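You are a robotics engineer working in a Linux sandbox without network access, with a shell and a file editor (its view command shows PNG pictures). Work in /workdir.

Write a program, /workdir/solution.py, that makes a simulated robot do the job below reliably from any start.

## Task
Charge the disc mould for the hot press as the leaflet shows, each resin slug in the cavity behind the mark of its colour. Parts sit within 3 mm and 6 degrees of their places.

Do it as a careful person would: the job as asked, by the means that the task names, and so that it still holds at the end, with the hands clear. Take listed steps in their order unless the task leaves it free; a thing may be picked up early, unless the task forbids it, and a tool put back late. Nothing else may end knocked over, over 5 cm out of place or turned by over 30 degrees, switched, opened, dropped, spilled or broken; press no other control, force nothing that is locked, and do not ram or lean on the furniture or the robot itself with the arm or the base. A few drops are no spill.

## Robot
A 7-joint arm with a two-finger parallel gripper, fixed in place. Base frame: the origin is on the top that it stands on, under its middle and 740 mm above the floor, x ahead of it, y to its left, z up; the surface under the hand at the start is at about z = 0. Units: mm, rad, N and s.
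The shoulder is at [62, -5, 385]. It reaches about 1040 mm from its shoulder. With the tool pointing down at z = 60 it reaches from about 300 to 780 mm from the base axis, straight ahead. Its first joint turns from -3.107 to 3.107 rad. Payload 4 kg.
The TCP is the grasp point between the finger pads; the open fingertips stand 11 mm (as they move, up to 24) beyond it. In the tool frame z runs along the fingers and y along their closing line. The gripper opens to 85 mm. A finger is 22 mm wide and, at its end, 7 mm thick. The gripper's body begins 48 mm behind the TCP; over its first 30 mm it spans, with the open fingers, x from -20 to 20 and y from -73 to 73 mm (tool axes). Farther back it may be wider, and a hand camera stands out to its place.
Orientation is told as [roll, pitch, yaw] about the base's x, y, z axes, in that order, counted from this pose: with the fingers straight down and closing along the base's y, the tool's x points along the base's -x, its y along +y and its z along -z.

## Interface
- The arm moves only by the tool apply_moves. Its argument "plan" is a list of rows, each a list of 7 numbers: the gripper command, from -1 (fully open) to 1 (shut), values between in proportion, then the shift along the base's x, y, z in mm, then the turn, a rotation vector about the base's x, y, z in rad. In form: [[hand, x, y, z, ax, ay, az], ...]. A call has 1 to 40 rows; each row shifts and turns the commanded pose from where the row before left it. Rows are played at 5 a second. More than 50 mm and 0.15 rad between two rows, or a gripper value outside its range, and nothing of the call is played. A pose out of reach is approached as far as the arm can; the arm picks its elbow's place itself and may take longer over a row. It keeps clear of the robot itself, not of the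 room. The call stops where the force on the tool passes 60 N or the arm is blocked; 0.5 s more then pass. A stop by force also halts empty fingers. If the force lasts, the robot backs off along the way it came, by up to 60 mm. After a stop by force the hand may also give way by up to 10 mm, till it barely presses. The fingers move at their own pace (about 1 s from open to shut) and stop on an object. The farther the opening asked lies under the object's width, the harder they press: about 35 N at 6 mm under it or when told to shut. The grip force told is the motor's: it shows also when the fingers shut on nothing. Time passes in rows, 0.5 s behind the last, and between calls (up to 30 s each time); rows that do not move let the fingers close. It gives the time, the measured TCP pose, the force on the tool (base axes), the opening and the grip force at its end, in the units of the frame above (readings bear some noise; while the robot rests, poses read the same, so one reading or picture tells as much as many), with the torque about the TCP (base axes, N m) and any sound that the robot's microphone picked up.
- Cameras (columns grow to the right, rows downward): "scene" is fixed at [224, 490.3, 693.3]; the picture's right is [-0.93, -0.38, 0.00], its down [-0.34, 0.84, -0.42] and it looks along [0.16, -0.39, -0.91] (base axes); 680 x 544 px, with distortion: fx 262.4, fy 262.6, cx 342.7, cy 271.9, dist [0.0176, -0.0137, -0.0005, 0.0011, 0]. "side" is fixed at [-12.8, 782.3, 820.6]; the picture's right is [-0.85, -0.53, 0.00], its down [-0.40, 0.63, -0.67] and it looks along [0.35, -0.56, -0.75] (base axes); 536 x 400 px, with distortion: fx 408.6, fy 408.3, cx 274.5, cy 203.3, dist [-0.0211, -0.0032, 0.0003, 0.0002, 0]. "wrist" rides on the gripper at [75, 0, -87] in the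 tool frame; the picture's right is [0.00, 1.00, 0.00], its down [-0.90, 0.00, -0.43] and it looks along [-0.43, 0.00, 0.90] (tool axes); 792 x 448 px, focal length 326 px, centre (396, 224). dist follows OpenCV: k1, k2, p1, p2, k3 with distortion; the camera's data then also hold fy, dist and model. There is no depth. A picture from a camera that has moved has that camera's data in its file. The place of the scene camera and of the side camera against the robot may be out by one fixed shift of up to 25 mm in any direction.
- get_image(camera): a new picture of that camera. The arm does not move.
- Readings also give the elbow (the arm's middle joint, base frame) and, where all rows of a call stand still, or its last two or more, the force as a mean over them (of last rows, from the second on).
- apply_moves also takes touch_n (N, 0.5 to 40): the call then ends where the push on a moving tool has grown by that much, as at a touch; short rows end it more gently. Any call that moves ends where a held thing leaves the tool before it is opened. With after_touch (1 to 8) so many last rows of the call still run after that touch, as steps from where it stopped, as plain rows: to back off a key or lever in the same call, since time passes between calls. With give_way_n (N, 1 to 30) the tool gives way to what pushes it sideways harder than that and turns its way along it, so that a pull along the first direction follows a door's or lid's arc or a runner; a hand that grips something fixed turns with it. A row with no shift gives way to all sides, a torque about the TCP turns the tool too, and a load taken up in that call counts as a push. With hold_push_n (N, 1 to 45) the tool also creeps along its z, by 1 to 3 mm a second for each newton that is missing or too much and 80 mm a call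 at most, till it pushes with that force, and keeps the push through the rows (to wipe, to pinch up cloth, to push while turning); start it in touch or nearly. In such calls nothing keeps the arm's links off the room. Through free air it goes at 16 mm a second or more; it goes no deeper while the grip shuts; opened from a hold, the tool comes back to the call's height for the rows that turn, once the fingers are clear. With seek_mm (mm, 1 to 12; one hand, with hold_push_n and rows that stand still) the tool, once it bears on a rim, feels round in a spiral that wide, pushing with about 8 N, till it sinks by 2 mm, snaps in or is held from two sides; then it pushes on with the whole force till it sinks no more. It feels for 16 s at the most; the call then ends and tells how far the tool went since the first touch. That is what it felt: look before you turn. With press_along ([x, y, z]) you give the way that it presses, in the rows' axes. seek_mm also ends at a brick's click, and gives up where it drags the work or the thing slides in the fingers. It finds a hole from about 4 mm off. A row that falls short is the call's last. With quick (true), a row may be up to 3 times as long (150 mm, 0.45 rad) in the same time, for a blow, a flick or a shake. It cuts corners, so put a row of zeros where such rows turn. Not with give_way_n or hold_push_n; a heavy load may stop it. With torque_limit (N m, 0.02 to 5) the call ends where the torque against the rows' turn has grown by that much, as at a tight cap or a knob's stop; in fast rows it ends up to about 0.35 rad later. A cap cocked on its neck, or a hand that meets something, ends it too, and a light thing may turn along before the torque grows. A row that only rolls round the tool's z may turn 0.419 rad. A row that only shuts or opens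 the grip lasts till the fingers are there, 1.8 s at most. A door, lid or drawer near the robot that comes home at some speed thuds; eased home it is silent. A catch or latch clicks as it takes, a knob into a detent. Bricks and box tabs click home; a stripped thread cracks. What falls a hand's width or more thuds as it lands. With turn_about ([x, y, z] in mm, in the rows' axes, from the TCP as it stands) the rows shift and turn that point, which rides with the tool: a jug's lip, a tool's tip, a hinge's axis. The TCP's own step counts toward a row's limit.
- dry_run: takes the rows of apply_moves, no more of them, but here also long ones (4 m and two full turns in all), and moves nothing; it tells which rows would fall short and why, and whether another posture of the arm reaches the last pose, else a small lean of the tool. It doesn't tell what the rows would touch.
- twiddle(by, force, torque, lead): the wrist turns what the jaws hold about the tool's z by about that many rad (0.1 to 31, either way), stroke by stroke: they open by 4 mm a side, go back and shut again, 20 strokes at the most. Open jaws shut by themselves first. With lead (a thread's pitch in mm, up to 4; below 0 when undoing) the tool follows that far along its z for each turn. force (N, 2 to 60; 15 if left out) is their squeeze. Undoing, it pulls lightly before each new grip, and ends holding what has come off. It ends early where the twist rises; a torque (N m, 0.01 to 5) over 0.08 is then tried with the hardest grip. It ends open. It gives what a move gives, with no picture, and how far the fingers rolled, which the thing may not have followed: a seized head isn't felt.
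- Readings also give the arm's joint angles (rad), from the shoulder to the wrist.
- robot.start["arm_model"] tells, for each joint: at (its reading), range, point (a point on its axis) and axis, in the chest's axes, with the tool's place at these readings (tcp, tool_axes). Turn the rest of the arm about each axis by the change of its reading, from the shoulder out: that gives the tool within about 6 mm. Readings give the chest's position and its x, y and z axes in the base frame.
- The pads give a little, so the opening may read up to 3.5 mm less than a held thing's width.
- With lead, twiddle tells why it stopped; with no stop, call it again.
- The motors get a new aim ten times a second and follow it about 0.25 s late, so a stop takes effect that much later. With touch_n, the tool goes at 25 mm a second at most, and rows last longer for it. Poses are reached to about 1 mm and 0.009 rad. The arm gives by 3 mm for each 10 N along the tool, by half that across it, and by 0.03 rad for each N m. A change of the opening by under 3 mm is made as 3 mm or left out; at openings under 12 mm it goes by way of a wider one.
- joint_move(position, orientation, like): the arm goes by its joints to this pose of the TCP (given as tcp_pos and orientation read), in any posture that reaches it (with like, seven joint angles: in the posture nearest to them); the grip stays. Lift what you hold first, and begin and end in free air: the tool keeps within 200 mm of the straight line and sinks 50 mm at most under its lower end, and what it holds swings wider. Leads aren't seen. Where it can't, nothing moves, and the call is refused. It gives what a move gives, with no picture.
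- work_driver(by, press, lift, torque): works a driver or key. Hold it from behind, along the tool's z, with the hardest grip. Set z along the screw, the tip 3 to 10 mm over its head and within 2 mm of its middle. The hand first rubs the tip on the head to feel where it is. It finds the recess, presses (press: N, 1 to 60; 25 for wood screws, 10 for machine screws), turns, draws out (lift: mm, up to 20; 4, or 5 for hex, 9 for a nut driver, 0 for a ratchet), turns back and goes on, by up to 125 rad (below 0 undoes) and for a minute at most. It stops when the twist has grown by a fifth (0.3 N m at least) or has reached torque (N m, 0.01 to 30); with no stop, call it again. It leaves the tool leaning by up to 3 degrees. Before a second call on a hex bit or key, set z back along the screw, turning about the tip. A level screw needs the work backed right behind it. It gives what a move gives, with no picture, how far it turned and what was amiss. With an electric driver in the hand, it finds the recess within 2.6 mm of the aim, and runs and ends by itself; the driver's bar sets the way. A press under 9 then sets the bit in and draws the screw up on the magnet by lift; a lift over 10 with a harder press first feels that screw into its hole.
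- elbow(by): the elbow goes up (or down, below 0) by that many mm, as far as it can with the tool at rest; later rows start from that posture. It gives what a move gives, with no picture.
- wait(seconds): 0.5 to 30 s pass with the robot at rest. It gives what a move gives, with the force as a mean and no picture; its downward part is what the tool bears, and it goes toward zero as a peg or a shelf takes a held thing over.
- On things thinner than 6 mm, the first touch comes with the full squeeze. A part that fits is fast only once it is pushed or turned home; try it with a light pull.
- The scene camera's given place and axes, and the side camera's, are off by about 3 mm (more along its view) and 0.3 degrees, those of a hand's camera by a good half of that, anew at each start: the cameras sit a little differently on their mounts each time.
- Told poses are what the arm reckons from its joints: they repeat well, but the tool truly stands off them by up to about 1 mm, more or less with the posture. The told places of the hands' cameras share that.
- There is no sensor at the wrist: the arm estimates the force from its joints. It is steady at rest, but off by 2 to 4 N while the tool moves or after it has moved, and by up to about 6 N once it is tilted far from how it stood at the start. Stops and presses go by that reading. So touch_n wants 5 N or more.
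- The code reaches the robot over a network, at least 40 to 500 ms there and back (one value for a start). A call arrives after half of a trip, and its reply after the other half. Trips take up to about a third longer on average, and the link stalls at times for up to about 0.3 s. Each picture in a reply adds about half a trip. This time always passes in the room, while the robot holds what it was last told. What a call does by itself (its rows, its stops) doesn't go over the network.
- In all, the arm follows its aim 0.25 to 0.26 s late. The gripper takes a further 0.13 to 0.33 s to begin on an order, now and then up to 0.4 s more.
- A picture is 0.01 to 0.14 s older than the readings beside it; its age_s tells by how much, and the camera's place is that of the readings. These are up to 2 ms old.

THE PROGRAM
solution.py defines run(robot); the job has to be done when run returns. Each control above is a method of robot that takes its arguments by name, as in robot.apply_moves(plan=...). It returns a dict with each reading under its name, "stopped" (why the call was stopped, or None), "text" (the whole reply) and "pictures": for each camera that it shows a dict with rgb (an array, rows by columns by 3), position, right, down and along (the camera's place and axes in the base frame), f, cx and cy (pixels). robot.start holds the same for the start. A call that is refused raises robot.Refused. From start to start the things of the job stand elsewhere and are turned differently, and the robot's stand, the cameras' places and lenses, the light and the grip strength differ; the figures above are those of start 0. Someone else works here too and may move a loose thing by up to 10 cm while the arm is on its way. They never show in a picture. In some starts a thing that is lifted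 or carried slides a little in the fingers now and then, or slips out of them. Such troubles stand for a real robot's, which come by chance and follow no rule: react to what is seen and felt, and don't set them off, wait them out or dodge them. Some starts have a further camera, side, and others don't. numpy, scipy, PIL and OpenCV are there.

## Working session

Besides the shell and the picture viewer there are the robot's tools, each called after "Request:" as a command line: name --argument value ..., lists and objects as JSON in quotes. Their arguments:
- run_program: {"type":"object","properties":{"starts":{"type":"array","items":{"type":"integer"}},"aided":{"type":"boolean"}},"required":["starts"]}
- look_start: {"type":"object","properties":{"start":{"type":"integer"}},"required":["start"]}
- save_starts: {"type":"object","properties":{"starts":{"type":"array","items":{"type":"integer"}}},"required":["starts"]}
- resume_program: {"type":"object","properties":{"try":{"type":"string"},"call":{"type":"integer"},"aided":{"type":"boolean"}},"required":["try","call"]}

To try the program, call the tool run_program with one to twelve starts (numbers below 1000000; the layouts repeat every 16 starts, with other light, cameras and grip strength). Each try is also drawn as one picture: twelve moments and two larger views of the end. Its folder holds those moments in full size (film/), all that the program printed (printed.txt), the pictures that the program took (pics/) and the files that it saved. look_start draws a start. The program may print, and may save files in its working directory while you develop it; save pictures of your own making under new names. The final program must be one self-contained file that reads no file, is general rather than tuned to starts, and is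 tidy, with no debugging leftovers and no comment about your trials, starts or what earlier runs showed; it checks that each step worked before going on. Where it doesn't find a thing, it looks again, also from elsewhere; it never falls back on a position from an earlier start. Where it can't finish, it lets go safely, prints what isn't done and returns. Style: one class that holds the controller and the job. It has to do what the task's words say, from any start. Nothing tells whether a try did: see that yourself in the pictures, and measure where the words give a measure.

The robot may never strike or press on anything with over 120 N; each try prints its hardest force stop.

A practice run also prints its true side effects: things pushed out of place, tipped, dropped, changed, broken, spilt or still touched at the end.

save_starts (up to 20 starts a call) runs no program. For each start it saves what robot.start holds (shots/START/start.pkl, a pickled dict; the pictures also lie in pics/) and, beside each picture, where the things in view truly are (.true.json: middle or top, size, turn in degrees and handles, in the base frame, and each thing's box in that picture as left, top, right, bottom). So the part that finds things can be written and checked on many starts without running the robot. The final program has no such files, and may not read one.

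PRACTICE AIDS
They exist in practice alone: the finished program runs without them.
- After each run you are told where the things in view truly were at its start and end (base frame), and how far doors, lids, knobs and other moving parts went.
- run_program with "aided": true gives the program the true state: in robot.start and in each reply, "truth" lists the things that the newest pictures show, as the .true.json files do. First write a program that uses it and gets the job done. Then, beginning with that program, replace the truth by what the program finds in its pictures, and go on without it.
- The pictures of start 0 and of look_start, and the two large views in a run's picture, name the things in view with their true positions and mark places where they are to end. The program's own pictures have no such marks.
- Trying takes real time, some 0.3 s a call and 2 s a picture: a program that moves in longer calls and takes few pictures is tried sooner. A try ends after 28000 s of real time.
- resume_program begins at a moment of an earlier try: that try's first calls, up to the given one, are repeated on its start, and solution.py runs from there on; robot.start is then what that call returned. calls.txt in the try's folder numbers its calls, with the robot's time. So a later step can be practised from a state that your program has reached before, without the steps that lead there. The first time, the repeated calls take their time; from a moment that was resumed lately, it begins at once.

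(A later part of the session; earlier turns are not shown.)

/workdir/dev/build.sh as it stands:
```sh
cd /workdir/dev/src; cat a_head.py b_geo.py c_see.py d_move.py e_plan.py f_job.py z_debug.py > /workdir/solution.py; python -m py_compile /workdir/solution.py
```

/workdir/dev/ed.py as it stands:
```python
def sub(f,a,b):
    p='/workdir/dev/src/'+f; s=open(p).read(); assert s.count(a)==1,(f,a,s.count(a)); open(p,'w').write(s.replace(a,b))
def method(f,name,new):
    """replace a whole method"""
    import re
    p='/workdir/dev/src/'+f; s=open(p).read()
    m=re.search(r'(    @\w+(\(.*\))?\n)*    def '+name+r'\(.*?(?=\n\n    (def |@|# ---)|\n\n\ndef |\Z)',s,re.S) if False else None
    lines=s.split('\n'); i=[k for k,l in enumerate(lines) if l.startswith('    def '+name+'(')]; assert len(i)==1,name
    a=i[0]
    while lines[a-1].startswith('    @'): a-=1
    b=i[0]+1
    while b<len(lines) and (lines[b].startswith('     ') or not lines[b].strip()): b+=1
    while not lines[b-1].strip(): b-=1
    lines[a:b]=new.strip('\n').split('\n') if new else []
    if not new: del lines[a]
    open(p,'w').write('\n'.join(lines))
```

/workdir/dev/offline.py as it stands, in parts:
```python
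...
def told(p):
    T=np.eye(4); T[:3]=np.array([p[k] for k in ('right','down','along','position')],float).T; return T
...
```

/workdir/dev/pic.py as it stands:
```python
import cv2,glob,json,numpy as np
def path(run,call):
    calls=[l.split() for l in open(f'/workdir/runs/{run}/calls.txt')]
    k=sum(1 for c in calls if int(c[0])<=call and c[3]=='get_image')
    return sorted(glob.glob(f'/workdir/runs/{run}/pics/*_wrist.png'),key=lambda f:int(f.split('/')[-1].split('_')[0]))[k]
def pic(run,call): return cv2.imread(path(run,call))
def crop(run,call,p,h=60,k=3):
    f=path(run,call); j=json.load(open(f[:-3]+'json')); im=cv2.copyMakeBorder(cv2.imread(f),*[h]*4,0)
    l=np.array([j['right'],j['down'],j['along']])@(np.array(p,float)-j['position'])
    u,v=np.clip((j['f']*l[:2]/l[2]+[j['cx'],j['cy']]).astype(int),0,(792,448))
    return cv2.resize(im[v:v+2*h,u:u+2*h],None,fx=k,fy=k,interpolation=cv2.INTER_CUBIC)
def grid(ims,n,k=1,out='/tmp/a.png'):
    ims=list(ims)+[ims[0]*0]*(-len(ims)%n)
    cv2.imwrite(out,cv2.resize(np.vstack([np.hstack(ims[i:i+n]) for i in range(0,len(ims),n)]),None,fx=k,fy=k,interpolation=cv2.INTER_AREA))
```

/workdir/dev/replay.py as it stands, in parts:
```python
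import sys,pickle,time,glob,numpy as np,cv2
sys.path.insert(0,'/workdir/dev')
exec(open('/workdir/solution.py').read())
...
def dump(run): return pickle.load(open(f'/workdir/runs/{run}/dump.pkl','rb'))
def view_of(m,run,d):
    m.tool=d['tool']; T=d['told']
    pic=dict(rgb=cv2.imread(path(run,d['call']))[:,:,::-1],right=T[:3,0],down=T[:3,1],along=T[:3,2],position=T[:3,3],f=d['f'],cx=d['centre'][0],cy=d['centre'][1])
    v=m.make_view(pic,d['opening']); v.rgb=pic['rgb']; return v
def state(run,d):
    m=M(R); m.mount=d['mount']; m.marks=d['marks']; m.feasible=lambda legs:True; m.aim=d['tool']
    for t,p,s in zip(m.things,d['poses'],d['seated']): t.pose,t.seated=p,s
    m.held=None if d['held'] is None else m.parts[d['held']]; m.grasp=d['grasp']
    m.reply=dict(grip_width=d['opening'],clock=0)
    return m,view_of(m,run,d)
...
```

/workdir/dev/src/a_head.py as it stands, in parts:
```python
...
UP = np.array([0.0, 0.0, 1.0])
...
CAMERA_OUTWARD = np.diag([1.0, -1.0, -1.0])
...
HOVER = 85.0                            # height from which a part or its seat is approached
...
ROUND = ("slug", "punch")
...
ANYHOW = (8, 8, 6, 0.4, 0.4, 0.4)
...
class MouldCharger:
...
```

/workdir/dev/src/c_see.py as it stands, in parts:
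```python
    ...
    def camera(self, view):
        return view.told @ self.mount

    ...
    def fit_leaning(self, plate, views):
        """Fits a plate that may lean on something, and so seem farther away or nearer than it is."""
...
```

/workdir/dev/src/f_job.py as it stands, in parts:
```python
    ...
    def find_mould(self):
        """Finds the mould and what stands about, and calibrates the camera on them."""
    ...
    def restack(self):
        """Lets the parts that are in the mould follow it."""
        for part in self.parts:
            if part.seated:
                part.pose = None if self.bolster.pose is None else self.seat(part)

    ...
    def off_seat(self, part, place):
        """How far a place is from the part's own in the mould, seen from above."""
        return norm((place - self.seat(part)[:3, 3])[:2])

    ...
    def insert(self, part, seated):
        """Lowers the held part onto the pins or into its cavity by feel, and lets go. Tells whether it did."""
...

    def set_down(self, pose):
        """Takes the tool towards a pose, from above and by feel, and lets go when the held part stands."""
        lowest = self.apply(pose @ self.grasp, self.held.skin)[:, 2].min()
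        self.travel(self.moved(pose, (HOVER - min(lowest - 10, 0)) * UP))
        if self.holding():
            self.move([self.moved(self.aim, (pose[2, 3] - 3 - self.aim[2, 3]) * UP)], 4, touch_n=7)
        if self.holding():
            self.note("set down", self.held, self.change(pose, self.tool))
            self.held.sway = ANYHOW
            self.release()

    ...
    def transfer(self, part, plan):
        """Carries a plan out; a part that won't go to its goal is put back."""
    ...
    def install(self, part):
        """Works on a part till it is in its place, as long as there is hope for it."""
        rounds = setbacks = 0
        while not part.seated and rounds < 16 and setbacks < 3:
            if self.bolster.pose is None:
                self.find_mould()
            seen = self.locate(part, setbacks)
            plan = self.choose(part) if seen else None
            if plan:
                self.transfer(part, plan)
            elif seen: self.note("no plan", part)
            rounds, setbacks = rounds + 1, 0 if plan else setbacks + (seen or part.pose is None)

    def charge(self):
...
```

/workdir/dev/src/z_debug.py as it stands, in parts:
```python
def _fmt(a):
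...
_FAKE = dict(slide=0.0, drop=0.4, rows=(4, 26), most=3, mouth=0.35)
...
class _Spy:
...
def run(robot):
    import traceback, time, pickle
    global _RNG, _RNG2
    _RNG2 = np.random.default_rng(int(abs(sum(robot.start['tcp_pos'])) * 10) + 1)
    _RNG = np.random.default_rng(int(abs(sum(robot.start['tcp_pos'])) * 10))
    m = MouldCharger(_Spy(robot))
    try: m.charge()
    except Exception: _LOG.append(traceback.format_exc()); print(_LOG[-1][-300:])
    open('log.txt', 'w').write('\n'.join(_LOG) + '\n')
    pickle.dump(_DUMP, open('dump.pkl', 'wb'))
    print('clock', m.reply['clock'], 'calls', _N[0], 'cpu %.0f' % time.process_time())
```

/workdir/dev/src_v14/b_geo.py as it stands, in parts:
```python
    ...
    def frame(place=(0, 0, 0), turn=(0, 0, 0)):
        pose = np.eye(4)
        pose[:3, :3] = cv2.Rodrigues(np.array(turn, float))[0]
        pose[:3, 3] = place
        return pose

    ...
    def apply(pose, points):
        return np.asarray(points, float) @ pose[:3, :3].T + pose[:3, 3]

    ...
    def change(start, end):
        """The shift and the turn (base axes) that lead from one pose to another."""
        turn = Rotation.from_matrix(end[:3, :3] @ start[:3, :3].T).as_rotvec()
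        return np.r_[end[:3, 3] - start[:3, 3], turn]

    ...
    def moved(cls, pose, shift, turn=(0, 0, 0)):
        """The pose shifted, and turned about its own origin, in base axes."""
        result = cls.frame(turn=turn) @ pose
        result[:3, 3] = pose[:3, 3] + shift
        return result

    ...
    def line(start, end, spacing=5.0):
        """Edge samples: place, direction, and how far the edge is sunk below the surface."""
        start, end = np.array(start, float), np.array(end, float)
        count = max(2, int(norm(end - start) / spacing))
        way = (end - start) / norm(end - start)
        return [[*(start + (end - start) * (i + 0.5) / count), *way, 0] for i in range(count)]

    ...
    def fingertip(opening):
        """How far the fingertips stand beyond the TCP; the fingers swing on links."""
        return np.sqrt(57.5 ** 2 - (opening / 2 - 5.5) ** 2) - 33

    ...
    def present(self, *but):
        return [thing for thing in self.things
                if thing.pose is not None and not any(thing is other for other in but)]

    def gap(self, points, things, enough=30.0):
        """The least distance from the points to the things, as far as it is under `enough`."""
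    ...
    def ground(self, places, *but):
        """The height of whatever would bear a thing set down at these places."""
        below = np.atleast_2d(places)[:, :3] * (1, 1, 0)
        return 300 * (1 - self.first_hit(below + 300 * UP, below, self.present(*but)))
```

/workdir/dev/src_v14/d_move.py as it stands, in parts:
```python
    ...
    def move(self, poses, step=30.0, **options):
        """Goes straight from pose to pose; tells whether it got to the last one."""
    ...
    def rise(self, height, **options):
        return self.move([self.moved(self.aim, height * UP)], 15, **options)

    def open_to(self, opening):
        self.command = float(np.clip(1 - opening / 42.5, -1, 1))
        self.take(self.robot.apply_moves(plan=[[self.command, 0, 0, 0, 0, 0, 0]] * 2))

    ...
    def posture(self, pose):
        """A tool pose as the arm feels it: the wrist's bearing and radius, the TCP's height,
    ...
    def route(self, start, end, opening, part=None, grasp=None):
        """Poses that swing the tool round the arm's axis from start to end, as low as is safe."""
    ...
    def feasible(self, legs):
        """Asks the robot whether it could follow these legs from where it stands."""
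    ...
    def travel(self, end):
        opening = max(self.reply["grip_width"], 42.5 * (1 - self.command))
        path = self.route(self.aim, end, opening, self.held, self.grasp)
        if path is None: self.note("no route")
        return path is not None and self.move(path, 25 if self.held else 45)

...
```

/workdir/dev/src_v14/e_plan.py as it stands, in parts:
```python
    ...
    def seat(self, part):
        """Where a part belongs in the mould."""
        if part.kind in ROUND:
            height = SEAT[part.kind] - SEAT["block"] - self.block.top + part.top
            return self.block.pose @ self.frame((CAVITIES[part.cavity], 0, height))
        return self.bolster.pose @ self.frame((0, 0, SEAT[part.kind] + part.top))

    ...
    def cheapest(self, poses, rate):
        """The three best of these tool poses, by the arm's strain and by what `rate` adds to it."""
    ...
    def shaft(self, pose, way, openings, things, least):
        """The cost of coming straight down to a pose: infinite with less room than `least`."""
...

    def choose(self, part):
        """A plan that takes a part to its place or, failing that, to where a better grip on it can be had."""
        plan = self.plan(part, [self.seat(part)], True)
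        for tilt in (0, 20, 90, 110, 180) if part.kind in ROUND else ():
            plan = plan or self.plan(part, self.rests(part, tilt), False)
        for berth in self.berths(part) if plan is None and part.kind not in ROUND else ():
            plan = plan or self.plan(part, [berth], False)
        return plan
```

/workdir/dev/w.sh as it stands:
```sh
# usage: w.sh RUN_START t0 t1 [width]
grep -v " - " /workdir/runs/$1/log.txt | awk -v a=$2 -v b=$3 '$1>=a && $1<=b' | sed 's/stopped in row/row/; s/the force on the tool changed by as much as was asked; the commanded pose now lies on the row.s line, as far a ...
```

```bash
cd /workdir; cat > /tmp/e6.py <<'EOF'
import sys; sys.path.insert(0,'/workdir/dev')
from ed import *
sub('e_plan.py','''    def choose(self, part):''','''    def stroke(self, part, shift):
        """The best tool pose from which the shut fingertips, pressed on a part, can drag it by a shift; or None."""
        def rate(pose):
            return sum(self.shaft(self.moved(pose, share * shift), UP, (0, 0), others, -0.5) for share in (0, 0.5, 1)), pose

        others, tip, poses = self.present(part), self.fingertip(0), []
        lead = 0 if part.kind in ROUND else 60 * part.pose[:3, 0] @ shift / norm(shift)  # pulled, a plate runs straight
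        contact = self.apply(part.pose, (lead, 0, part.top))
        bearing = self.frame(turn=np.arctan2(*(contact - self.shoulder)[1::-1]) * UP)
        for side, outward, roll in product((0, -0.35, 0.35), (0, -0.35, 0.35, 0.7), np.arange(-3, 4) * np.pi / 6):
            pose = bearing @ self.frame(turn=(side, outward, 0)) @ self.frame(turn=roll * UP)
            pose[:3, :3] = pose[:3, :3] @ CAMERA_OUTWARD
            poses.append(self.moved(pose, contact - tip * pose[:3, 2] + np.abs(pose[2, :2]) @ (11, 7.5) * UP))
        for _, pose in self.cheapest(poses, rate):
            end = self.moved(pose, shift)
            legs = [self.route(self.aim, self.moved(pose, HOVER * UP), 0), [pose], [end], [self.moved(end, HOVER * UP)]]
            if all(legs) and self.feasible(legs):
                return pose
        return None

    def ways_out(self, part, length):
        """The free ways to drag a part by a length, each with the pose it should end in, the best for gripping first."""
        pose, others, rated = part.pose, self.present(part), []
        skin, heading = self.apply(pose, part.skin), np.arctan2(pose[1, 0], pose[0, 0])
        least = min(0, self.gap(skin, others)) - 1.5
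        for turn in np.arange(12) * np.pi / 6:
            shift = self.apply(self.frame(turn=(heading + turn) * UP), (length, 0, 0))
            if min(self.gap(skin + share * shift, others) for share in np.linspace(0, 1, length // 5)) < least:
                continue
            part.pose, ground = self.moved(pose, shift), self.ground(skin + shift, part)
            if np.ptp(ground) < 1:
                part.pose = self.frame(part.pose[:3, 3] * (1, 1, 0) + (ground[0] + part.top) * UP, heading * UP)
            plan = self.plan(part, [self.seat(part)], True)
            rated += [(plan.cost, shift, part.pose)] if plan else []
            part.pose = pose
        return sorted(rated, key=lambda entry: entry[0])

    def choose(self, part):''')
sub('f_job.py','''    def set_down(self, pose):''','''    def drag_clear(self, part):
        """Drags a part that lies where no grip fits to where one does; tells whether it found a way."""
        ways = [(cost + 0.05 * length, shift, berth)
                for length in (35, 70, 110, 160) for cost, shift, berth in self.ways_out(part, length)]
        self.note("ways", [way[:2] for way in ways])
        for _, shift, berth in sorted(ways, key=lambda way: way[0]):
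            pose = self.stroke(part, shift)
            if pose is not None:
                self.open_to(0)
                if self.travel(self.moved(pose, HOVER * UP)):
                    self.move([self.moved(pose, 15 * UP)], 15)
                    self.move([self.moved(pose, -8 * UP)], 4, touch_n=8)
                    self.note("drag", shift, self.posture(pose), self.change(pose, self.tool), self.reply["ft_force"])
                    self.move([self.moved(self.aim, shift)], 4, hold_push_n=12, press_along=[0, 0, -1])
                    self.note("dragged", self.change(pose, self.tool), self.reply["ft_force"], self.reply["text"][:200])
                    self.aim, part.pose, part.sway = self.tool, berth, ANYHOW
                    self.rise(HOVER)
                return True
        return False

    def set_down(self, pose):''')
sub('f_job.py','''            plan = self.choose(part) if seen else None
            if plan:
                self.transfer(part, plan)
            elif seen: self.note("no plan", part)
            rounds, setbacks = rounds + 1, 0 if plan else setbacks + (seen or part.pose is None)''','''            plan = self.choose(part) if seen else None
            if plan:
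                self.transfer(part, plan)
            acted = plan or seen and self.drag_clear(part)
            if seen and not acted: self.note("no plan", part)
            rounds, setbacks = rounds + 1, 0 if acted else setbacks + (seen or part.pose is None)''')
sub('z_debug.py',"""    m = MouldCharger(_Spy(robot))
    try: m.charge()""","""    spy = _Spy(robot)
    resumed = robot.start['clock'] > 5
    if resumed:
        spy.start = dict(robot.start); spy.start.setdefault('arm_model', dict(point=[[62, -5, 0]]))
        _FAKE.update(slide=0, drop=0, mouth=0)
    m = MouldCharger(spy)
    def one():
        m.open_to(85); m.find_mould()
        for p in m.parts:
            if p.pose is not None and m.off_seat(p, p.pose[:3, 3]) < 3 and p.kind not in ROUND: p.seated = True; m.restack()
            else: m.install(p); print(p.kind, p.seated); return
    try: one() if resumed else m.charge()""")
EOF
python /tmp/e6.py; sh dev/build.sh; cat > dev/dragplan.py <<'EOF'
import sys; sys.path.insert(0,'/workdir/dev')
from replay import *
for run,idx in (('016_start59',0),('016_start56',0),('016_start60',1),('015_start59',0)):
    d=dump(run)[-1]; m,v=state(run,d); p=m.parts[idx]; t=time.time()
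    if run=='015_start59': m.fit_leaning(p,[v])
    print(run,_fmt(p))
    for L in (35,70,110,160):
        for c,s,b in m.ways_out(p,L)[:3]:
            st=m.stroke(p,s); print('  ',L,'%.1f'%c,s,b[:3,3],None if st is None else m.posture(st))
    print('  %.0f s'%(time.time()-t))
EOF
python dev/dragplan.py
```

```text
Traceback (most recent call last):
  File "/workdir/dev/dragplan.py", line 6, in <module>
    print(run,_fmt(p))
              ^^^^
NameError: name '_fmt' is not defined
```

```bash
cd /workdir; sed -i 's/^from replay import \*/from replay import *; from replay import _fmt/' dev/dragplan.py; python dev/dragplan.py
```

```text
016_start59 liner@[264.5 -212.6 16.8] y99.8 t18.8
   110 15.1 [-18.72 108.4    0.  ] [ 245.76 -104.22   16.81] [ -0.96 372.52  45.74   0.23   0.44   0.31]
   110 15.3 [  18.72 -108.4     0.  ] [ 283.2  -321.01   16.81] [ -0.9  341.31  41.55  -0.     0.    -0.52]
   110 17.0 [-108.4   -18.72    0.  ] [ 156.09 -231.33    1.  ] [ -1.17 311.94  44.64   0.33   0.13  -0.15]
   160 14.2 [  27.23 -157.67    0.  ] [ 291.71 -370.28   16.81] [ -0.9  341.31  41.55  -0.     0.    -0.52]
   160 15.4 [-27.23 157.67   0.  ] [237.25 -54.95  16.81] [ -0.66 357.6   45.08   0.     0.35   1.05]
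   160 17.0 [-157.67  -27.23    0.  ] [ 106.82 -239.84    1.  ] [ -1.17 311.94  44.64   0.33   0.13  -0.15]
  16 s
016_start56 liner@[207.1 203.5 11.3] y90.1 t24.9
   35 16.1 [-17.54  30.29   0.  ] [189.52 233.78   1.  ] [  1.06 297.88  36.67  -0.     0.     0.  ]
   35 16.4 [-30.34  17.46   0.  ] [176.73 220.95   1.  ] [  1.03 278.9   36.58  -0.     0.     0.  ]
   35 17.0 [-17.46 -30.34   0.  ] [189.61 173.16   1.  ] [  0.82 327.61  38.52  -0.     0.35  -0.  ]
   70 15.9 [-35.08  60.57   0.  ] [171.98 264.07   1.  ] [  1.06 297.88  36.67  -0.     0.     0.  ]
   70 15.9 [-60.67  34.92   0.  ] [146.4  238.41   1.  ] [  1.03 278.9   36.58  -0.     0.     0.  ]
   110 15.9 [-55.13  95.19   0.  ] [151.93 298.68   1.  ] [  1.06 297.88  36.67  -0.     0.     0.  ]
   160 15.8 [-80.19 138.45   0.  ] [126.87 341.95   1.  ] [  1.06 297.88  36.67  -0.     0.     0.  ]
  9 s
016_start60 block@[191.6 116.9 13.8] y90.9 t0.5
   70 12.7 [-1.14 69.99  0.  ] [190.42 186.92  13.  ] [  0.96 337.29  53.3    0.     0.35   0.  ]
   110 4.1 [ -1.79 109.99   0.  ] [189.77 226.92  13.  ] [  0.96 337.29  53.3    0.     0.35   0.  ]
   110 5.4 [53.44 96.15  0.  ] [245.   213.08  13.78] [  0.93 330.85  53.3   -0.     0.35   0.  ]
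   110 6.4 [-56.55  94.35   0.  ] [135.01 211.29  13.78] [  0.93 330.85  53.3   -0.     0.35   0.  ]
   160 2.7 [-82.25 137.24   0.  ] [109.31 254.17  13.78] [  0.93 330.85  53.3   -0.     0.35   0.  ]
   160 5.4 [ -2.61 159.98   0.  ] [188.95 276.91  13.  ] [  0.96 337.29  53.3    0.     0.35   0.  ]
  7 s
015_start59 liner@[269.5 -193.6 33.8] y108.2 t25.8
   35 9.6 [-23.34 -26.08   0.  ] [ 246.15 -219.69   33.75] [ -0.79 306.53  60.57  -0.     0.     0.  ]
   35 9.7 [-34.26   7.18   0.  ] [ 235.24 -186.43   33.75] [ -0.68 368.98  59.51  -0.     0.35   0.  ]
   35 9.7 [-33.26 -10.91   0.  ] [ 236.24 -204.52   33.75] [ -0.74 280.15  58.89  -0.     0.     0.  ]
   70 8.6 [-66.51 -21.82   0.  ] [ 202.98 -215.43   33.75] [ -0.74 394.59  61.19  -0.     0.35   0.  ]
   70 9.1 [-68.51  14.36   0.  ] [ 200.98 -179.25   33.75] [ -0.68 368.98  59.51  -0.     0.35   0.  ]
   70 9.2 [-46.69 -52.15   0.  ] [ 222.8  -245.77   33.75] [ -0.79 306.53  60.57  -0.     0.     0.  ]
   110 8.1 [-73.37 -81.96   0.  ] [ 196.12 -275.57   33.75] [ -0.79 306.53  60.57  -0.     0.     0.  ]
   110 8.5 [-104.52  -34.29    0.  ] [ 164.97 -227.9    33.75] [ -0.74 394.59  61.19  -0.     0.35   0.  ]
   110 9.1 [-107.66   22.56    0.  ] [ 161.83 -171.05   33.75] [ -0.68 368.98  59.51  -0.     0.35   0.  ]
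   160 13.6 [-49.88 152.03   0.  ] [219.61 -41.58  33.75] [ -0.29 359.97  58.59  -0.22   0.44   0.21]
   160 16.2 [-106.72 -119.21    0.  ] [ 162.77 -312.82    1.  ] [ -0.79 306.53  60.57  -0.     0.     0.  ]
   160 17.0 [-152.03  -49.88    0.  ] [ 117.46 -243.49    1.  ] [ -0.74 394.59  61.19  -0.     0.35   0.  ]
  30 s
```

```bash
cd /workdir; cat > dev/mosaic.py <<'EOF'
import sys; sys.path.insert(0,'/workdir/dev')
from replay import *
ims=[]
for run in sys.argv[1:]:
    D=[d for d in dump(run) if d['caller']=='survey'][:9]; m,_=state(run,D[-1])
    S=4; W,H=1900//S,1300//S; acc=np.zeros((H,W,3)); best=np.full((H,W),1e9)
    sq=np.array([[0,-S,1000],[-S,0,1100],[0,0,0],[0,0,1.]])
    for d in D:
        v=view_of(m,run,d); K=np.array([[v.f,0,v.centre[0]],[0,v.f,v.centre[1]],[0,0,1]]); w=K@inv(m.camera(v))[:3]@sq
        im,ok=(cv2.warpPerspective(l,w,(W,H),flags=cv2.INTER_LINEAR|cv2.WARP_INVERSE_MAP) for l in (np.ascontiguousarray(v.rgb[:,:,::-1]),v.clear))
        dep=w[2,0]*np.arange(W)+w[2,1]*np.arange(H)[:,None]+w[2,2]
        P=np.dstack(np.meshgrid(np.arange(W),np.arange(H)))@sq[:2,:2].T+sq[:2,2]; dist=norm(P-v.told[:2,3],axis=2)
        k=(ok>0)&(dep>50)&(dist<best); acc[k]=im[k]; best[k]=dist[k]
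    acc=acc.astype(np.uint8)
    for x in range(-200,1001,200): cv2.line(acc,(0,(1000-x)//S),(8,(1000-x)//S),(0,0,255)); cv2.putText(acc,str(x),(10,(1000-x)//S+4),0,.35,(0,0,255))
    for y in range(-800,1101,200): cv2.line(acc,((1100-y)//S,H-8),((1100-y)//S,H),(0,0,255)); cv2.putText(acc,str(y),((1100-y)//S-10,H-10),0,.35,(0,0,255))
    ims.append(acc)
grid(ims,3)
EOF
python dev/mosaic.py 016_start59 016_start56 016_start60 015_start52 015_start61 014_start33
```

```text
(no output)
```

View /tmp/a.png

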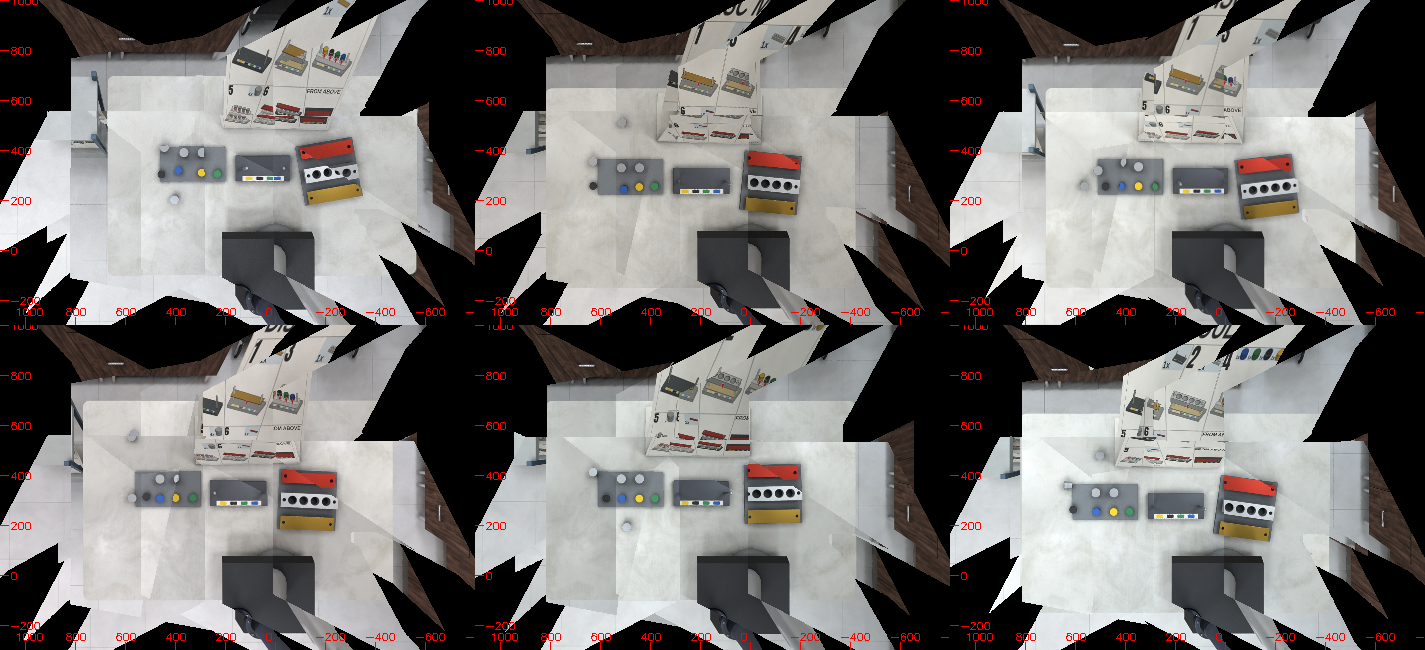

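```bash
cd /workdir; cat > /tmp/e7.py <<'EOF'
import sys; sys.path.insert(0,'/workdir/dev')
from ed import *
method('e_plan.py','ways_out','''
    def ways_out(self, part):
        """The free ways to drag a part to where it can be gripped, the best first: (shift, pose it should end in)."""
        def blocked(shift):
            return np.sum(self.ground(skin + shift, part) > skin[:, 2] + 2.5)

        pose, rated = part.pose, []
        skin, heading = self.apply(pose, part.skin), np.arctan2(pose[1, 0], pose[0, 0])
        for length, turn in product((35, 70, 110, 160), np.arange(12) * np.pi / 6):
            shift = self.apply(self.frame(turn=(heading + turn) * UP), (length, 0, 0))
            if (any(blocked(share * shift) > blocked(0) for share in np.linspace(0, 1, length // 5))
                    or self.off_seat(part, pose[:3, 3] + shift) > max(450, self.off_seat(part, pose[:3, 3]))):
                continue
            part.pose, ground = self.moved(pose, shift), self.ground(skin + shift, part)
            if np.ptp(ground) < 1:
                part.pose = self.frame(part.pose[:3, 3] * (1, 1, 0) + (ground[0] + part.top) * UP, heading * UP)
            plan = self.plan(part, [self.seat(part)], True)
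            rated += [(plan.cost + 0.05 * length, shift, part.pose)] if plan else []
        part.pose = pose
        return [way[1:] for way in sorted(rated, key=lambda way: way[0])]
''')
sub('f_job.py','''        ways = [(cost + 0.05 * length, shift, berth)
                for length in (35, 70, 110, 160) for cost, shift, berth in self.ways_out(part, length)]
        self.note("ways", [way[:2] for way in ways])
        for _, shift, berth in sorted(ways, key=lambda way: way[0]):
''','''        for shift, berth in self.ways_out(part):
''')
EOF
python /tmp/e7.py; sh dev/build.sh; cat > dev/dragplan.py <<'EOF'
import sys; sys.path.insert(0,'/workdir/dev')
from replay import *; from replay import _fmt
for run,idx in (('016_start59',0),('016_start56',0),('016_start60',1),('015_start59',0)):
    d=dump(run)[-1]; m,v=state(run,d); p=m.parts[idx]; t=time.time()
    if run=='015_start59': m.fit_leaning(p,[v])
    print(run,_fmt(p))
    for s,b in m.ways_out(p)[:4]:
        st=m.stroke(p,s); print('  ',s,b[:3,3],None if st is None else m.posture(st))
    print('  %.0f s'%(time.time()-t))
EOF
python dev/dragplan.py; sed -n '55,58p' runs/016_start59/calls.txt; sed -n '97,100p' runs/016_start56/calls.txt; sed -n '163,166p' runs/016_start60/calls.txt
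```

```text
016_start59 liner@[264.5 -212.6 16.8] y99.8 t18.8
   [-18.72 108.4    0.  ] [ 245.76 -104.22   16.81] [ -0.96 372.52  45.74   0.23   0.44   0.31]
   [  18.72 -108.4     0.  ] [ 283.2  -321.01   16.81] [ -0.9  341.31  41.55  -0.     0.    -0.52]
   [  27.23 -157.67    0.  ] [ 291.71 -370.28   16.81] [ -0.9  341.31  41.55  -0.     0.    -0.52]
   [-27.23 157.67   0.  ] [237.25 -54.95  16.81] [ -0.66 357.6   45.08   0.     0.35   1.05]
  12 s
016_start56 liner@[207.1 203.5 11.3] y90.1 t24.9
   [-17.54  30.29   0.  ] [189.52 233.78   1.  ] [  1.06 297.88  36.67  -0.     0.     0.  ]
   [-30.34  17.46   0.  ] [176.73 220.95   1.  ] [  1.03 278.9   36.58  -0.     0.     0.  ]
   [-17.46 -30.34   0.  ] [189.61 173.16   1.  ] [  0.82 327.61  38.52  -0.     0.35  -0.  ]
   [-35.08  60.57   0.  ] [171.98 264.07   1.  ] [  1.06 297.88  36.67  -0.     0.     0.  ]
  8 s
016_start60 block@[191.6 116.9 13.8] y90.9 t0.5
   [ -1.79 109.99   0.  ] [189.77 226.92  13.  ] [  0.96 337.29  53.3    0.     0.35   0.  ]
   [ -2.61 159.98   0.  ] [188.95 276.91  13.  ] [  0.96 337.29  53.3    0.     0.35   0.  ]
   [-1.14 69.99  0.  ] [190.42 186.92  13.  ] [  0.96 337.29  53.3    0.     0.35   0.  ]
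  3 s
015_start59 liner@[269.5 -193.6 33.8] y108.2 t25.8
   [-34.26   7.18   0.  ] [ 235.24 -186.43   33.75] [ -0.68 368.98  59.51  -0.     0.35   0.  ]
   [-33.26 -10.91   0.  ] [ 236.24 -204.52   33.75] [ -0.74 280.15  58.89  -0.     0.     0.  ]
   [-26.08  23.34   0.  ] [ 243.41 -170.27   33.75] [ -0.63 350.88  58.29   0.     0.35   0.  ]
   [-66.51 -21.82   0.  ] [ 202.98 -215.43   33.75] [ -0.74 394.59  61.19  -0.     0.35   0.  ]
  19 s
55 105.3 s apply_moves
56 107.4 s apply_moves
57 108.2 s apply_moves
58 109.5 s apply_moves
97 152.7 s apply_moves
98 154.6 s apply_moves
99 155.6 s apply_moves
100 158.5 s apply_moves
163 289.6 s apply_moves
164 291.6 s apply_moves
165 292.6 s apply_moves
166 295.0 s apply_moves
```

Request:
resume_program --try "016_start56" --call 105 --aided true

```text
start 56: the program ran to its end; ended at 481 s after 225 calls; force stops 0; side effects: none; picture: runs/017_start56/film.png
truly, at the start (base frame, mm): mould bolster middle [280.0, 200.0, 46.0], turned -90.0 degrees; brass liner plate middle [186.0, -70.0, 21.0], turned -96.0 degrees; cavity block middle [272.0, -79.0, 33.0], turned -96.0 degrees; pressure plate middle [359.0, -88.0, 25.0], turned -96.0 degrees; yellow resin slug middle [259.0, 447.0, 16.0], turned -90.0 degrees; mould punch middle [354.0, 630.0, 15.0], turned 36.0 degrees; black resin slug middle [260.0, 630.0, 8.0], turned 151.0 degrees; mould punch middle [331.0, 513.0, 23.0], turned -90.0 degrees; green resin slug middle [259.0, 381.0, 16.0], turned -90.0 degrees; mould punch middle [331.0, 447.0, 23.0], turned -90.0 degrees; blue resin slug middle [249.0, 505.0, 16.0], turned -123.0 degrees; mould punch middle [511.0, 512.0, 15.0], turned 19.0 degrees; disc mould leaflet middle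 [526.0, 165.0, 133.0], turned -91.0 degrees; plate board middle [272.0, -79.0, 10.0], turned -96.0 degrees
truly, at the end (base frame, mm): mould bolster middle [280.0, 200.0, 46.0], turned -90.0 degrees; brass liner plate middle [280.0, 200.0, 20.0], turned 90.0 degrees; cavity block middle [272.0, -79.0, 33.0], turned -96.0 degrees; pressure plate middle [359.0, -88.0, 25.0], turned -96.0 degrees; yellow resin slug middle [259.0, 447.0, 16.0], turned -90.0 degrees; mould punch middle [354.0, 630.0, 15.0], turned 36.0 degrees; black resin slug middle [260.0, 630.0, 8.0], turned 151.0 degrees; mould punch middle [331.0, 513.0, 23.0], turned -90.0 degrees; green resin slug middle [259.0, 381.0, 16.0], turned -90.0 degrees; mould punch middle [331.0, 447.0, 23.0], turned -90.0 degrees; blue resin slug middle [249.0, 505.0, 16.0], turned -123.0 degrees; mould punch middle [511.0, 512.0, 15.0], turned 19.0 degrees; disc mould leaflet middle [526.0, 165.0, 133.0], turned -91.0 degrees; plate board middle [272.0, -79.0, 10.0], turned -96.0 degrees; charge board middle [295.0, 480.0, 4.0], turned -90.0 degrees
liner True
clock 480.9 calls 225 cpu 115
```

```bash
cd /workdir; sh dev/w.sh 017_start56 200 500 165 | grep -v "searched \[" | grep -v " plan liner True 1[5-9]" | grep -v " dry "| head -70
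```

```text
 200.0 #29 searched liner@[208.4 203.8 10.8] y90.1 t20.9
 240.2 #35 mould [0.015 -0.047 -0.001 0.000 -0.000 0.001] [[324.5] 348] bolster@[279.9 199.7 19.0] y-89.9 t0.0
 245.0 #41 located liner@[208.6 203.4 11.5] y90.3 t19.9 | err [1.57 -0.59 0.50] tilt 157
 245.0 #42 plan liner True 8.32 T[-30.0 0.000 12.1] tilt -0 [1.14 355.6 32.1 -0.000 0.000 0.43] [0.81 317.9 32.1 -0.000 -0.000 0.76]
 245.0 #44 plan liner True 24.0 T[12.1 0.000 21.4] tilt -8 [1.44 273.3 31.7 -0.36 0.100 0.12] [0.81 318.6 41.4 -0.096 0.10 0.76]
 245.0 #48 plan liner True 23.6 T[15.0 0.000 20.1] tilt -0 [1.43 262.4 30.5 -0.34 -0.043 0.14] [0.70 287.2 40.1 -0.000 -0.000 0.87]
 262.1 #59 stopped row 6: TOUCH [208.7 233.6 39.5] [-2.50 0.30 3.60]
 262.1 #59 drag [-30.4 17.4 0.000] [1.01 276.4 36.5 -0.000 0.000 0.000] [0.60 0.19 3.03 -0.003 -0.001 -0.000] [-2.50 0.30 3.60]
 264.4 #60 missed [0.39 -0.96 -13.7 0.000 -0.004 -0.002] [1.17 0.90 0.051 2.41 0.20 -0.17 -0.33]
 264.4 #60 dragged [-29.4 16.6 -10.7 -0.003 -0.004 -0.002] [3.40 -1.40 11.9] clock: 264.4
 271.2 #67 GONE liner@[179.6 207.3 -11.7] y90.5 t47.8 [[48.5] 218]
 271.2 #67 searched liner@[199.3 207.5 0.75] y90.2 t1.7
 271.2 #67 located liner@[199.3 207.5 0.75] y90.2 t1.7
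 299.8 #84 stopped row 6: TOUCH [198.3 260.1 25.8] [0.50 1.80 2.00]
 299.8 #84 drag [-17.6 30.3 0.000] [1.08 294.4 26.0 -0.000 0.000 0.000] [-0.82 0.60 -0.19 0.003 -0.001 0.004] [0.50 1.80 2.00]
 302.2 #85 dragged [-17.5 29.6 -0.19 -0.001 -0.003 0.002] [1.40 -3.40 10.0] clock: 302.2
 308.7 #92 located liner@[183.6 235.1 0.66] y90.6 t0.2 | err [-0.39 0.060 -0.34] tilt 180
 313.0 #97 approach liner@[183.6 234.9 0.32] y90.5 t0.4 0.98
 315.3 #100 approach liner@[183.7 235.0 0.87] y90.5 t0.9 0.98
 320.4 #103 gripped 49.7 39.6 [-0.024 -0.13 0.30 -0.001 0.004 0.003] [-0.20 0.000 5.00]
 323.0 #105 stopped row 2: the held thing left the tool [195.0 234.2 125.1] [0.50 0.80 2.40]
 323.0 #105 LOST liner@[195.5 219.3 104.7] y90.5 t1.0 38.3
 331.0 #113 searched liner@[177.1 235.0 0.52] y89.8 t0.6
 331.0 #113 located liner@[177.1 235.0 0.52] y89.8 t0.6 | err [0.10 0.042 -0.48] tilt 180
 358.6 #130 stopped row 6: TOUCH [177.5 265.3 25.9] [-2.20 1.80 2.30]
 358.6 #130 drag [-30.2 17.6 0.000] [1.15 289.8 25.7 -0.000 0.000 0.000] [0.29 0.26 0.17 -0.003 0.001 -0.001] [-2.20 1.80 2.30]
 360.9 #131 dragged [-28.3 17.6 0.17 -0.003 -0.002 -0.004] [3.00 -2.20 19.1] clock: 360.9
 367.5 #138 located liner@[151.0 250.8 0.74] y90.6 t0.5
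 371.3 #143 approach liner@[151.1 251.0 1.36] y90.6 t0.5 0.98
 373.6 #146 approach liner@[151.1 250.9 1.12] y90.7 t0.3 0.97
 378.5 #149 gripped 50.0 39.9 [-0.37 0.48 -0.15 0.005 0.003 0.003] [-0.80 1.40 1.20]
 383.0 #153 in hand liner@[209.3 201.7 106.2] y89.5 t32.1 [9.25 -0.094 22.0 0.007 0.56 -0.001] 0.82 | err [0.27 -1.30 -0.82] tilt 148
 383.0 #153 mould [-0.002 -0.39 -0.000 -0.000 0.000 -0.007] [[103.5] 119] bolster@[279.9 199.4 19.0] y-90.3 t0.0
 383.0 #153 align [70.4 17.0 -25.7 -0.56 -0.006 -0.000] [-0.30 0.90 -1.60]
 385.5 #154 stopped row 8: the held thing left the tool [262.7 237.5 200.3] [-1.00 2.10 1.20]
 385.5 #154 LOST liner@[262.8 194.8 170.8] y89.7 t8.3 38.9
 395.4 #162 mould [0.073 0.41 -0.001 0.000 -0.000 0.006] [[287.0] 409] bolster@[280.0 199.8 19.0] y-90.0 t0.0
 395.4 #162 seated? liner@[279.6 199.7 19.7] y-89.9 t0.3 [-0.42 -0.050 -0.28 0.001 0.005 0.002] 0.100 [0.76 0.62 0.38]
 395.4 #162 searched liner@[284.2 223.5 20.1] y62.1 t1.9
 407.2 #168 located liner@[284.1 223.6 19.8] y62.1 t1.2
 407.2 #169 plan liner True 8.63 T[-45.0 0.000 12.1] tilt -0 [0.86 413.1 32.1 -0.000 0.000 0.23] [0.84 329.0 32.1 -0.000 -0.000 0.73]
 407.2 #170 plan liner True 5.36 T[-15.0 0.000 12.1] tilt -0 [0.86 418.0 32.1 -0.000 0.000 0.23] [0.77 307.4 32.1 -0.000 -0.000 0.80]
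 407.2 #171 plan liner False 20.1 T[-99.1 0.000 14.2] tilt -40 [0.94 607.7 33.7 -0.12 0.69 0.14] [0.94 662.1 34.2 -0.098 0.69 0.14]
 414.6 #175 approach liner@[284.4 223.4 20.1] y62.1 t0.1 0.90
 416.9 #178 approach liner@[284.3 223.3 19.9] y62.1 t0.1 0.87
 421.8 #181 gripped 50.0 40.1 [0.30 0.59 -0.32 -0.000 -0.005 -0.001] [0.10 1.00 1.20]
 426.1 #185 in hand liner@[309.3 271.4 106.3] y62.1 t0.5 [-1.16 -0.14 0.32 0.002 -0.004 -0.001] 0.79 | err [-0.68 -1.63 0.30] tilt 180
 432.3 #187 set down liner@[309.8 272.6 20.8] y62.1 t0.7 [-0.009 0.52 -0.45 -0.013 0.003 -0.000]
 443.2 #196 located liner@[310.3 273.8 19.7] y62.1 t1.2 | err [-0.69 -0.17 -0.31] tilt 180
 443.2 #197 plan liner True 7.99 T[-45.0 0.000 12.1] tilt -0 [0.87 414.3 31.6 -0.021 -0.001 0.21] [0.84 329.0 32.1 -0.000 -0.000 0.73]
 447.2 #201 approach liner@[310.4 273.3 19.2] y62.1 t0.5 0.93
 449.6 #204 approach liner@[310.4 273.3 19.7] y62.0 t0.8 0.94
 454.7 #207 gripped 50.0 40.6 [0.14 0.13 -0.15 -0.003 -0.001 0.001] [-0.70 0.10 0.60]
 460.8 #211 in hand liner@[210.1 169.2 129.2] y89.8 t0.3 [0.29 0.45 -0.31 -0.001 -0.004 0.000] 0.97 | err [0.069 -0.77 0.15] tilt 180
 460.8 #211 mould [0.029 -0.012 -0.000 -0.000 0.000 -0.005] [[90.1] 99] bolster@[280.0 199.7 19.0] y-90.3 t0.0
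 460.8 #211 align [70.0 30.5 -27.4 0.002 -0.006 -0.001] [-2.90 1.80 -0.20]
 464.0 #214 in hand liner@[280.2 199.4 101.2] y89.8 t0.1 [-0.55 -0.12 0.38 -0.000 0.004 0.003] 0.91 | err [0.21 -0.56 -0.84] tilt 179
 464.0 #214 align [-0.15 0.28 0.62 0.002 0.001 -0.000] [-1.00 0.000 -1.40]
 470.2 #216 lowered 9.14 [0.45 -0.084 10.2 -0.002 -0.001 0.000] [-1.60 0.50 0.70] [-0.060 -0.32 -0.050]
 480.9 #225 mould [-0.15 0.13 -0.001 0.000 -0.000 0.006] [[384.2] 408] bolster@[279.9 199.9 19.0] y-89.9 t0.0
 480.9 #225 seated? liner@[279.9 200.2 20.0] y-90.0 t1.1 [0.016 0.33 0.004 -0.003 -0.020 -0.001] 0.95 [0.92 0.74 0.32]
```

Request:
resume_program --try "016_start59" --call 63 --aided true

```text
start 59: the program ran to its end; ended at 358 s after 135 calls; force stops 0; side effects: none; picture: runs/018_start59/film.png
truly, at the start (base frame, mm): mould bolster middle [330.0, 50.0, 46.0], turned -90.0 degrees; brass liner plate middle [232.0, -227.0, 21.0], turned -80.0 degrees; cavity block middle [318.0, -212.0, 33.0], turned -80.0 degrees; pressure plate middle [404.0, -197.0, 25.0], turned -80.0 degrees; yellow resin slug middle [309.0, 297.0, 16.0], turned -90.0 degrees; mould punch middle [406.0, 446.0, 23.0], turned 144.0 degrees; black resin slug middle [307.0, 456.0, 16.0], turned 129.0 degrees; mould punch middle [381.0, 363.0, 23.0], turned -90.0 degrees; green resin slug middle [309.0, 231.0, 16.0], turned -90.0 degrees; mould punch middle [381.0, 297.0, 23.0], turned -90.0 degrees; blue resin slug middle [317.0, 385.0, 16.0], turned -160.0 degrees; mould punch middle [208.0, 399.0, 15.0], turned -142.0 degrees; disc mould leaflet middle [582.0, -4.0, 133.0], turned -91.0 degrees; charge board middle [345.0, 330.0, 4.0], turned -90.0 degrees
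truly, at the end (base frame, mm): mould bolster middle [330.0, 50.0, 46.0], turned -90.0 degrees; brass liner plate middle [330.0, 50.0, 20.0], turned -90.0 degrees; cavity block middle [321.0, -211.0, 33.0], turned -81.0 degrees; pressure plate middle [404.0, -197.0, 25.0], turned -80.0 degrees; yellow resin slug middle [309.0, 297.0, 16.0], turned -90.0 degrees; mould punch middle [406.0, 446.0, 23.0], turned 144.0 degrees; black resin slug middle [307.0, 456.0, 16.0], turned 129.0 degrees; mould punch middle [381.0, 363.0, 23.0], turned -90.0 degrees; green resin slug middle [309.0, 231.0, 16.0], turned -90.0 degrees; mould punch middle [381.0, 297.0, 23.0], turned -90.0 degrees; blue resin slug middle [317.0, 385.0, 16.0], turned -160.0 degrees; mould punch middle [208.0, 399.0, 15.0], turned -142.0 degrees; disc mould leaflet middle [582.0, -4.0, 133.0], turned -91.0 degrees; plate board middle [318.0, -212.0, 10.0], turned -80.0 degrees; charge board middle [345.0, 330.0, 4.0], turned -90.0 degrees
liner True
clock 357.9 calls 135 cpu 54
```

Request:
resume_program --try "016_start60" --call 171 --aided true

```text
start 60: the program ran to its end; ended at 931 s after 259 calls; force stops 0; side effects: pm block is still touched; picture: runs/019_start60/film.png
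truly, at the start (base frame, mm): mould bolster middle [280.0, 100.0, 46.0], turned -90.0 degrees; brass liner plate middle [171.0, -174.0, 21.0], turned -83.0 degrees; cavity block middle [258.0, -164.0, 33.0], turned -83.0 degrees; pressure plate middle [344.0, -153.0, 25.0], turned -83.0 degrees; yellow resin slug middle [259.0, 347.0, 16.0], turned -90.0 degrees; mould punch middle [320.0, 506.0, 23.0], turned 67.0 degrees; black resin slug middle [259.0, 479.0, 16.0], turned -90.0 degrees; mould punch middle [349.0, 408.0, 23.0], turned 86.0 degrees; green resin slug middle [259.0, 281.0, 16.0], turned -90.0 degrees; mould punch middle [331.0, 347.0, 23.0], turned -90.0 degrees; blue resin slug middle [259.0, 413.0, 16.0], turned -90.0 degrees; mould punch middle [261.0, 569.0, 15.0], turned -71.0 degrees; charge board middle [295.0, 380.0, 4.0], turned -90.0 degrees
truly, at the end (base frame, mm): mould bolster middle [280.0, 100.0, 46.0], turned -90.0 degrees; brass liner plate middle [280.0, 101.0, 20.0], turned 90.0 degrees; cavity block middle [270.0, 463.0, 354.0], turned -55.0 degrees; pressure plate middle [345.0, -157.0, 25.0], turned -83.0 degrees; yellow resin slug middle [259.0, 347.0, 16.0], turned -90.0 degrees; mould punch middle [320.0, 506.0, 23.0], turned 67.0 degrees; black resin slug middle [259.0, 479.0, 16.0], turned -90.0 degrees; mould punch middle [349.0, 408.0, 23.0], turned 86.0 degrees; green resin slug middle [259.0, 281.0, 16.0], turned -90.0 degrees; mould punch middle [331.0, 347.0, 23.0], turned -90.0 degrees; blue resin slug middle [259.0, 413.0, 16.0], turned -90.0 degrees; mould punch middle [261.0, 569.0, 15.0], turned -71.0 degrees; charge board middle [295.0, 380.0, 4.0], turned -90.0 degrees
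block False
clock 930.8 calls 259 cpu 265
```

```bash
cd /workdir; for r in 018_start59 019_start60; do sh dev/w.sh $r 150 900 150 | grep -E "LOST [a-z].*@|located|drag|gripped|seated|lowered|set down|PUT|GONE|no plan|in hand" | grep -v "searched"| head -30; echo; done
```

```text
 198.1 #41 located liner@[264.4 -212.4 17.0] y99.8 t19.0 | err [0.41 -0.42 0.97] tilt 17
 227.7 #54 drag [-18.8 108.4 0.000] [-0.97 376.7 45.8 0.23 0.44 0.30] [0.17 0.086 -4.39 0.003 0.001 -0.003] [-0.40 0.20 2.90]
 233.9 #55 dragged [-19.6 108.0 -13.3 -0.000 -0.001 -0.002] [0.90 -6.80 9.50] clock: 233.9
 241.6 #62 located liner@[248.4 -116.8 14.8] y105.2 t9.9 | err [1.36 0.16 0.82] tilt 12
 265.3 #77 located liner@[248.3 -117.3 14.7] y105.3 t9.7 | err [1.28 -0.25 0.74] tilt 12
 291.7 #94 located liner@[248.3 -117.2 14.9] y105.3 t9.6 | err [1.29 -0.15 0.90] tilt 12
 311.7 #106 located liner@[248.3 -117.0 15.3] y105.4 t9.7 | err [1.27 -0.032 1.26] tilt 12
 328.3 #117 gripped 50.0 32.4 [0.27 -0.49 0.64 0.000 0.001 0.000] [1.30 0.60 0.30]
 335.0 #121 in hand liner@[400.2 5.60 122.9] y89.9 t11.2 [-0.67 -0.46 5.97 0.003 0.20 0.005] 0.95 | err [0.24 -0.40 -0.091] tilt 12
 338.2 #124 in hand liner@[330.7 49.8 101.8] y90.0 t0.2 [0.20 -0.027 0.16 0.001 -0.003 0.000] 0.96 | err [0.70 -0.21 -0.18] tilt 5
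 345.1 #126 lowered 6.32 [0.11 0.066 7.29 0.013 0.018 0.002] [0.000 0.10 -3.20] [0.14 0.080 -0.10]
 357.9 #135 seated? liner@[330.9 50.5 20.7] y-89.9 t1.5 [0.36 0.16 0.71 -0.001 -0.027 0.001] 0.93 [0.89 0.73 0.32]

 393.3 #41 located block@[191.6 117.2 13.5] y91.0 t0.2 | err [0.60 0.21 0.53] tilt 0
 408.8 #52 drag [-1.84 110.0 0.000] [0.93 334.4 53.1 -0.000 0.35 0.000] [0.029 -0.39 -7.57 -0.000 -0.002 -0.003] [0.50 0.000 0.70]
 415.1 #53 dragged [-2.57 107.6 -24.0 0.003 -0.004 -0.002] [2.50 -6.20 10.4] clock: 415.1
 425.5 #60 GONE block@[194.1 128.5 16.6] y91.8 t32.5 [[84.5] 349] | err [-47.9 -18.5 -86.4] tilt 21
 425.5 #60 located block LOST
 511.1 #91 GONE block@[701.8 -493.4 119.6] y-177.4 t35.1 [[17.2] 336] | err [32.8 25.6 -41.4] tilt 46
 511.1 #91 located block LOST
 594.0 #122 GONE block@[396.2 -487.3 91.4] y-1.0 t27.4 [[42.2] 474] | err [105.2 3.65 -73.6] tilt 20
 594.0 #122 located block LOST
 678.8 #153 GONE block@[317.0 -485.3 95.6] y-3.8 t25.0 [[26.1] 408] | err [24.0 7.75 -67.4] tilt 19
 678.8 #153 located block LOST
 762.8 #184 GONE block@[682.1 -483.3 93.0] y175.3 t24.3 [[18.7] 251] | err [11.1 35.7 -69.0] tilt 44
 762.8 #184 located block LOST
```

```bash
cd /workdir; cat > /tmp/e8.py <<'EOF'
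import sys; sys.path.insert(0,'/workdir/dev')
from ed import *
sub('e_plan.py','''        lead = 0 if part.kind in ROUND else 60 * part.pose[:3, 0] @ shift / norm(shift)  # pulled, a plate runs straight
''','''        # A plate runs straight when it is pulled; 0 and 40 mm from its middle the block has webs, not cavities.
        lead = 0 if part.kind in ROUND else 40 * round(0.9 * part.pose[:3, 0] @ shift / norm(shift))
''')
method('f_job.py','drag_clear','''
    def drag_clear(self, part):
        """Drags a part that lies where no grip fits to where one does; tells whether it found a way."""
        for shift, berth in self.ways_out(part):
            pose = self.stroke(part, shift)
            if pose is None:
                continue
            self.open_to(0)
            if self.travel(self.moved(pose, HOVER * UP)) and self.move([self.moved(pose, 15 * UP)], 15):
                touched = not self.move([self.moved(pose, -9 * UP)], 4, touch_n=8)
                self.note("drag", touched, shift, self.posture(pose), self.change(pose, self.tool), self.reply["ft_force"])
                if touched:
                    self.move([self.moved(self.aim, shift)], 4, hold_push_n=12, press_along=[0, 0, -1])
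                    self.note("dragged", self.change(pose, self.tool), self.reply["ft_force"])
                    self.aim, part.pose, part.sway = self.tool, berth, ANYHOW
            self.rise(HOVER)
            return True
        return False
''')
EOF
python /tmp/e8.py; sh dev/build.sh; sh dev/w.sh 018_start59 241 330 170 | grep -v "searched \["| cut -c1-170
```

```text
 241.6 #62 located liner@[248.4 -116.8 14.8] y105.2 t9.9 | err [1.36 0.16 0.82] tilt 12
 241.6 #63 plan liner True 18.8 T[-40.2 0.000 17.8] tilt 16 [-0.48 269.8 29.2 0.049 0.24 2.28] [0.020 270.6 37.8 0.28 -0.005 1.55]
 250.6 #67 approach liner@[248.6 -117.3 14.0] y105.2 t16.1 0.97
 253.3 #70 approach liner@[248.4 -117.2 13.4] y105.4 t15.3 0.97
 265.3 #77 located liner@[248.3 -117.3 14.7] y105.3 t9.7 | err [1.28 -0.25 0.74] tilt 12
 265.3 #78 plan liner True 20.4 T[-40.2 0.000 17.8] tilt 16 [-0.48 268.3 29.0 0.049 0.24 2.29] [0.020 270.6 37.8 0.28 -0.005 1.55]
 273.8 #82 approach liner@[248.2 -117.3 13.6] y105.4 t14.5 0.97
 276.5 #85 approach liner@[248.2 -117.4 13.0] y105.4 t14.7 0.97
 279.6 #87 stopped row 6: TOUCH [242.6 -75.7 39.4] [-0.50 -0.50 0.40]
 291.7 #94 located liner@[248.3 -117.2 14.9] y105.3 t9.6 | err [1.29 -0.15 0.90] tilt 12
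 291.7 #95 plan liner True 14.8 T[-26.2 0.000 14.3] tilt 16 [-0.52 276.9 26.8 0.041 0.24 2.33] [-0.032 270.7 34.3 0.28 0.009 1.60]
 300.2 #99 approach liner@[248.3 -116.9 14.4] y105.6 t14.6 0.97
 311.7 #106 located liner@[248.3 -117.0 15.3] y105.4 t9.7 | err [1.27 -0.032 1.26] tilt 12
 311.7 #107 plan liner True 16.1 T[-26.2 0.000 14.3] tilt 16 [-0.52 276.9 27.2 0.039 0.24 2.33] [-0.032 270.7 34.3 0.28 0.009 1.60]
 320.2 #111 approach liner@[247.9 -117.3 13.7] y105.6 t12.4 0.97
 322.9 #114 approach liner@[247.9 -117.5 13.8] y105.5 t8.9 0.96
 328.3 #117 gripped 50.0 32.4 [0.27 -0.49 0.64 0.000 0.001 0.000] [1.30 0.60 0.30]
```

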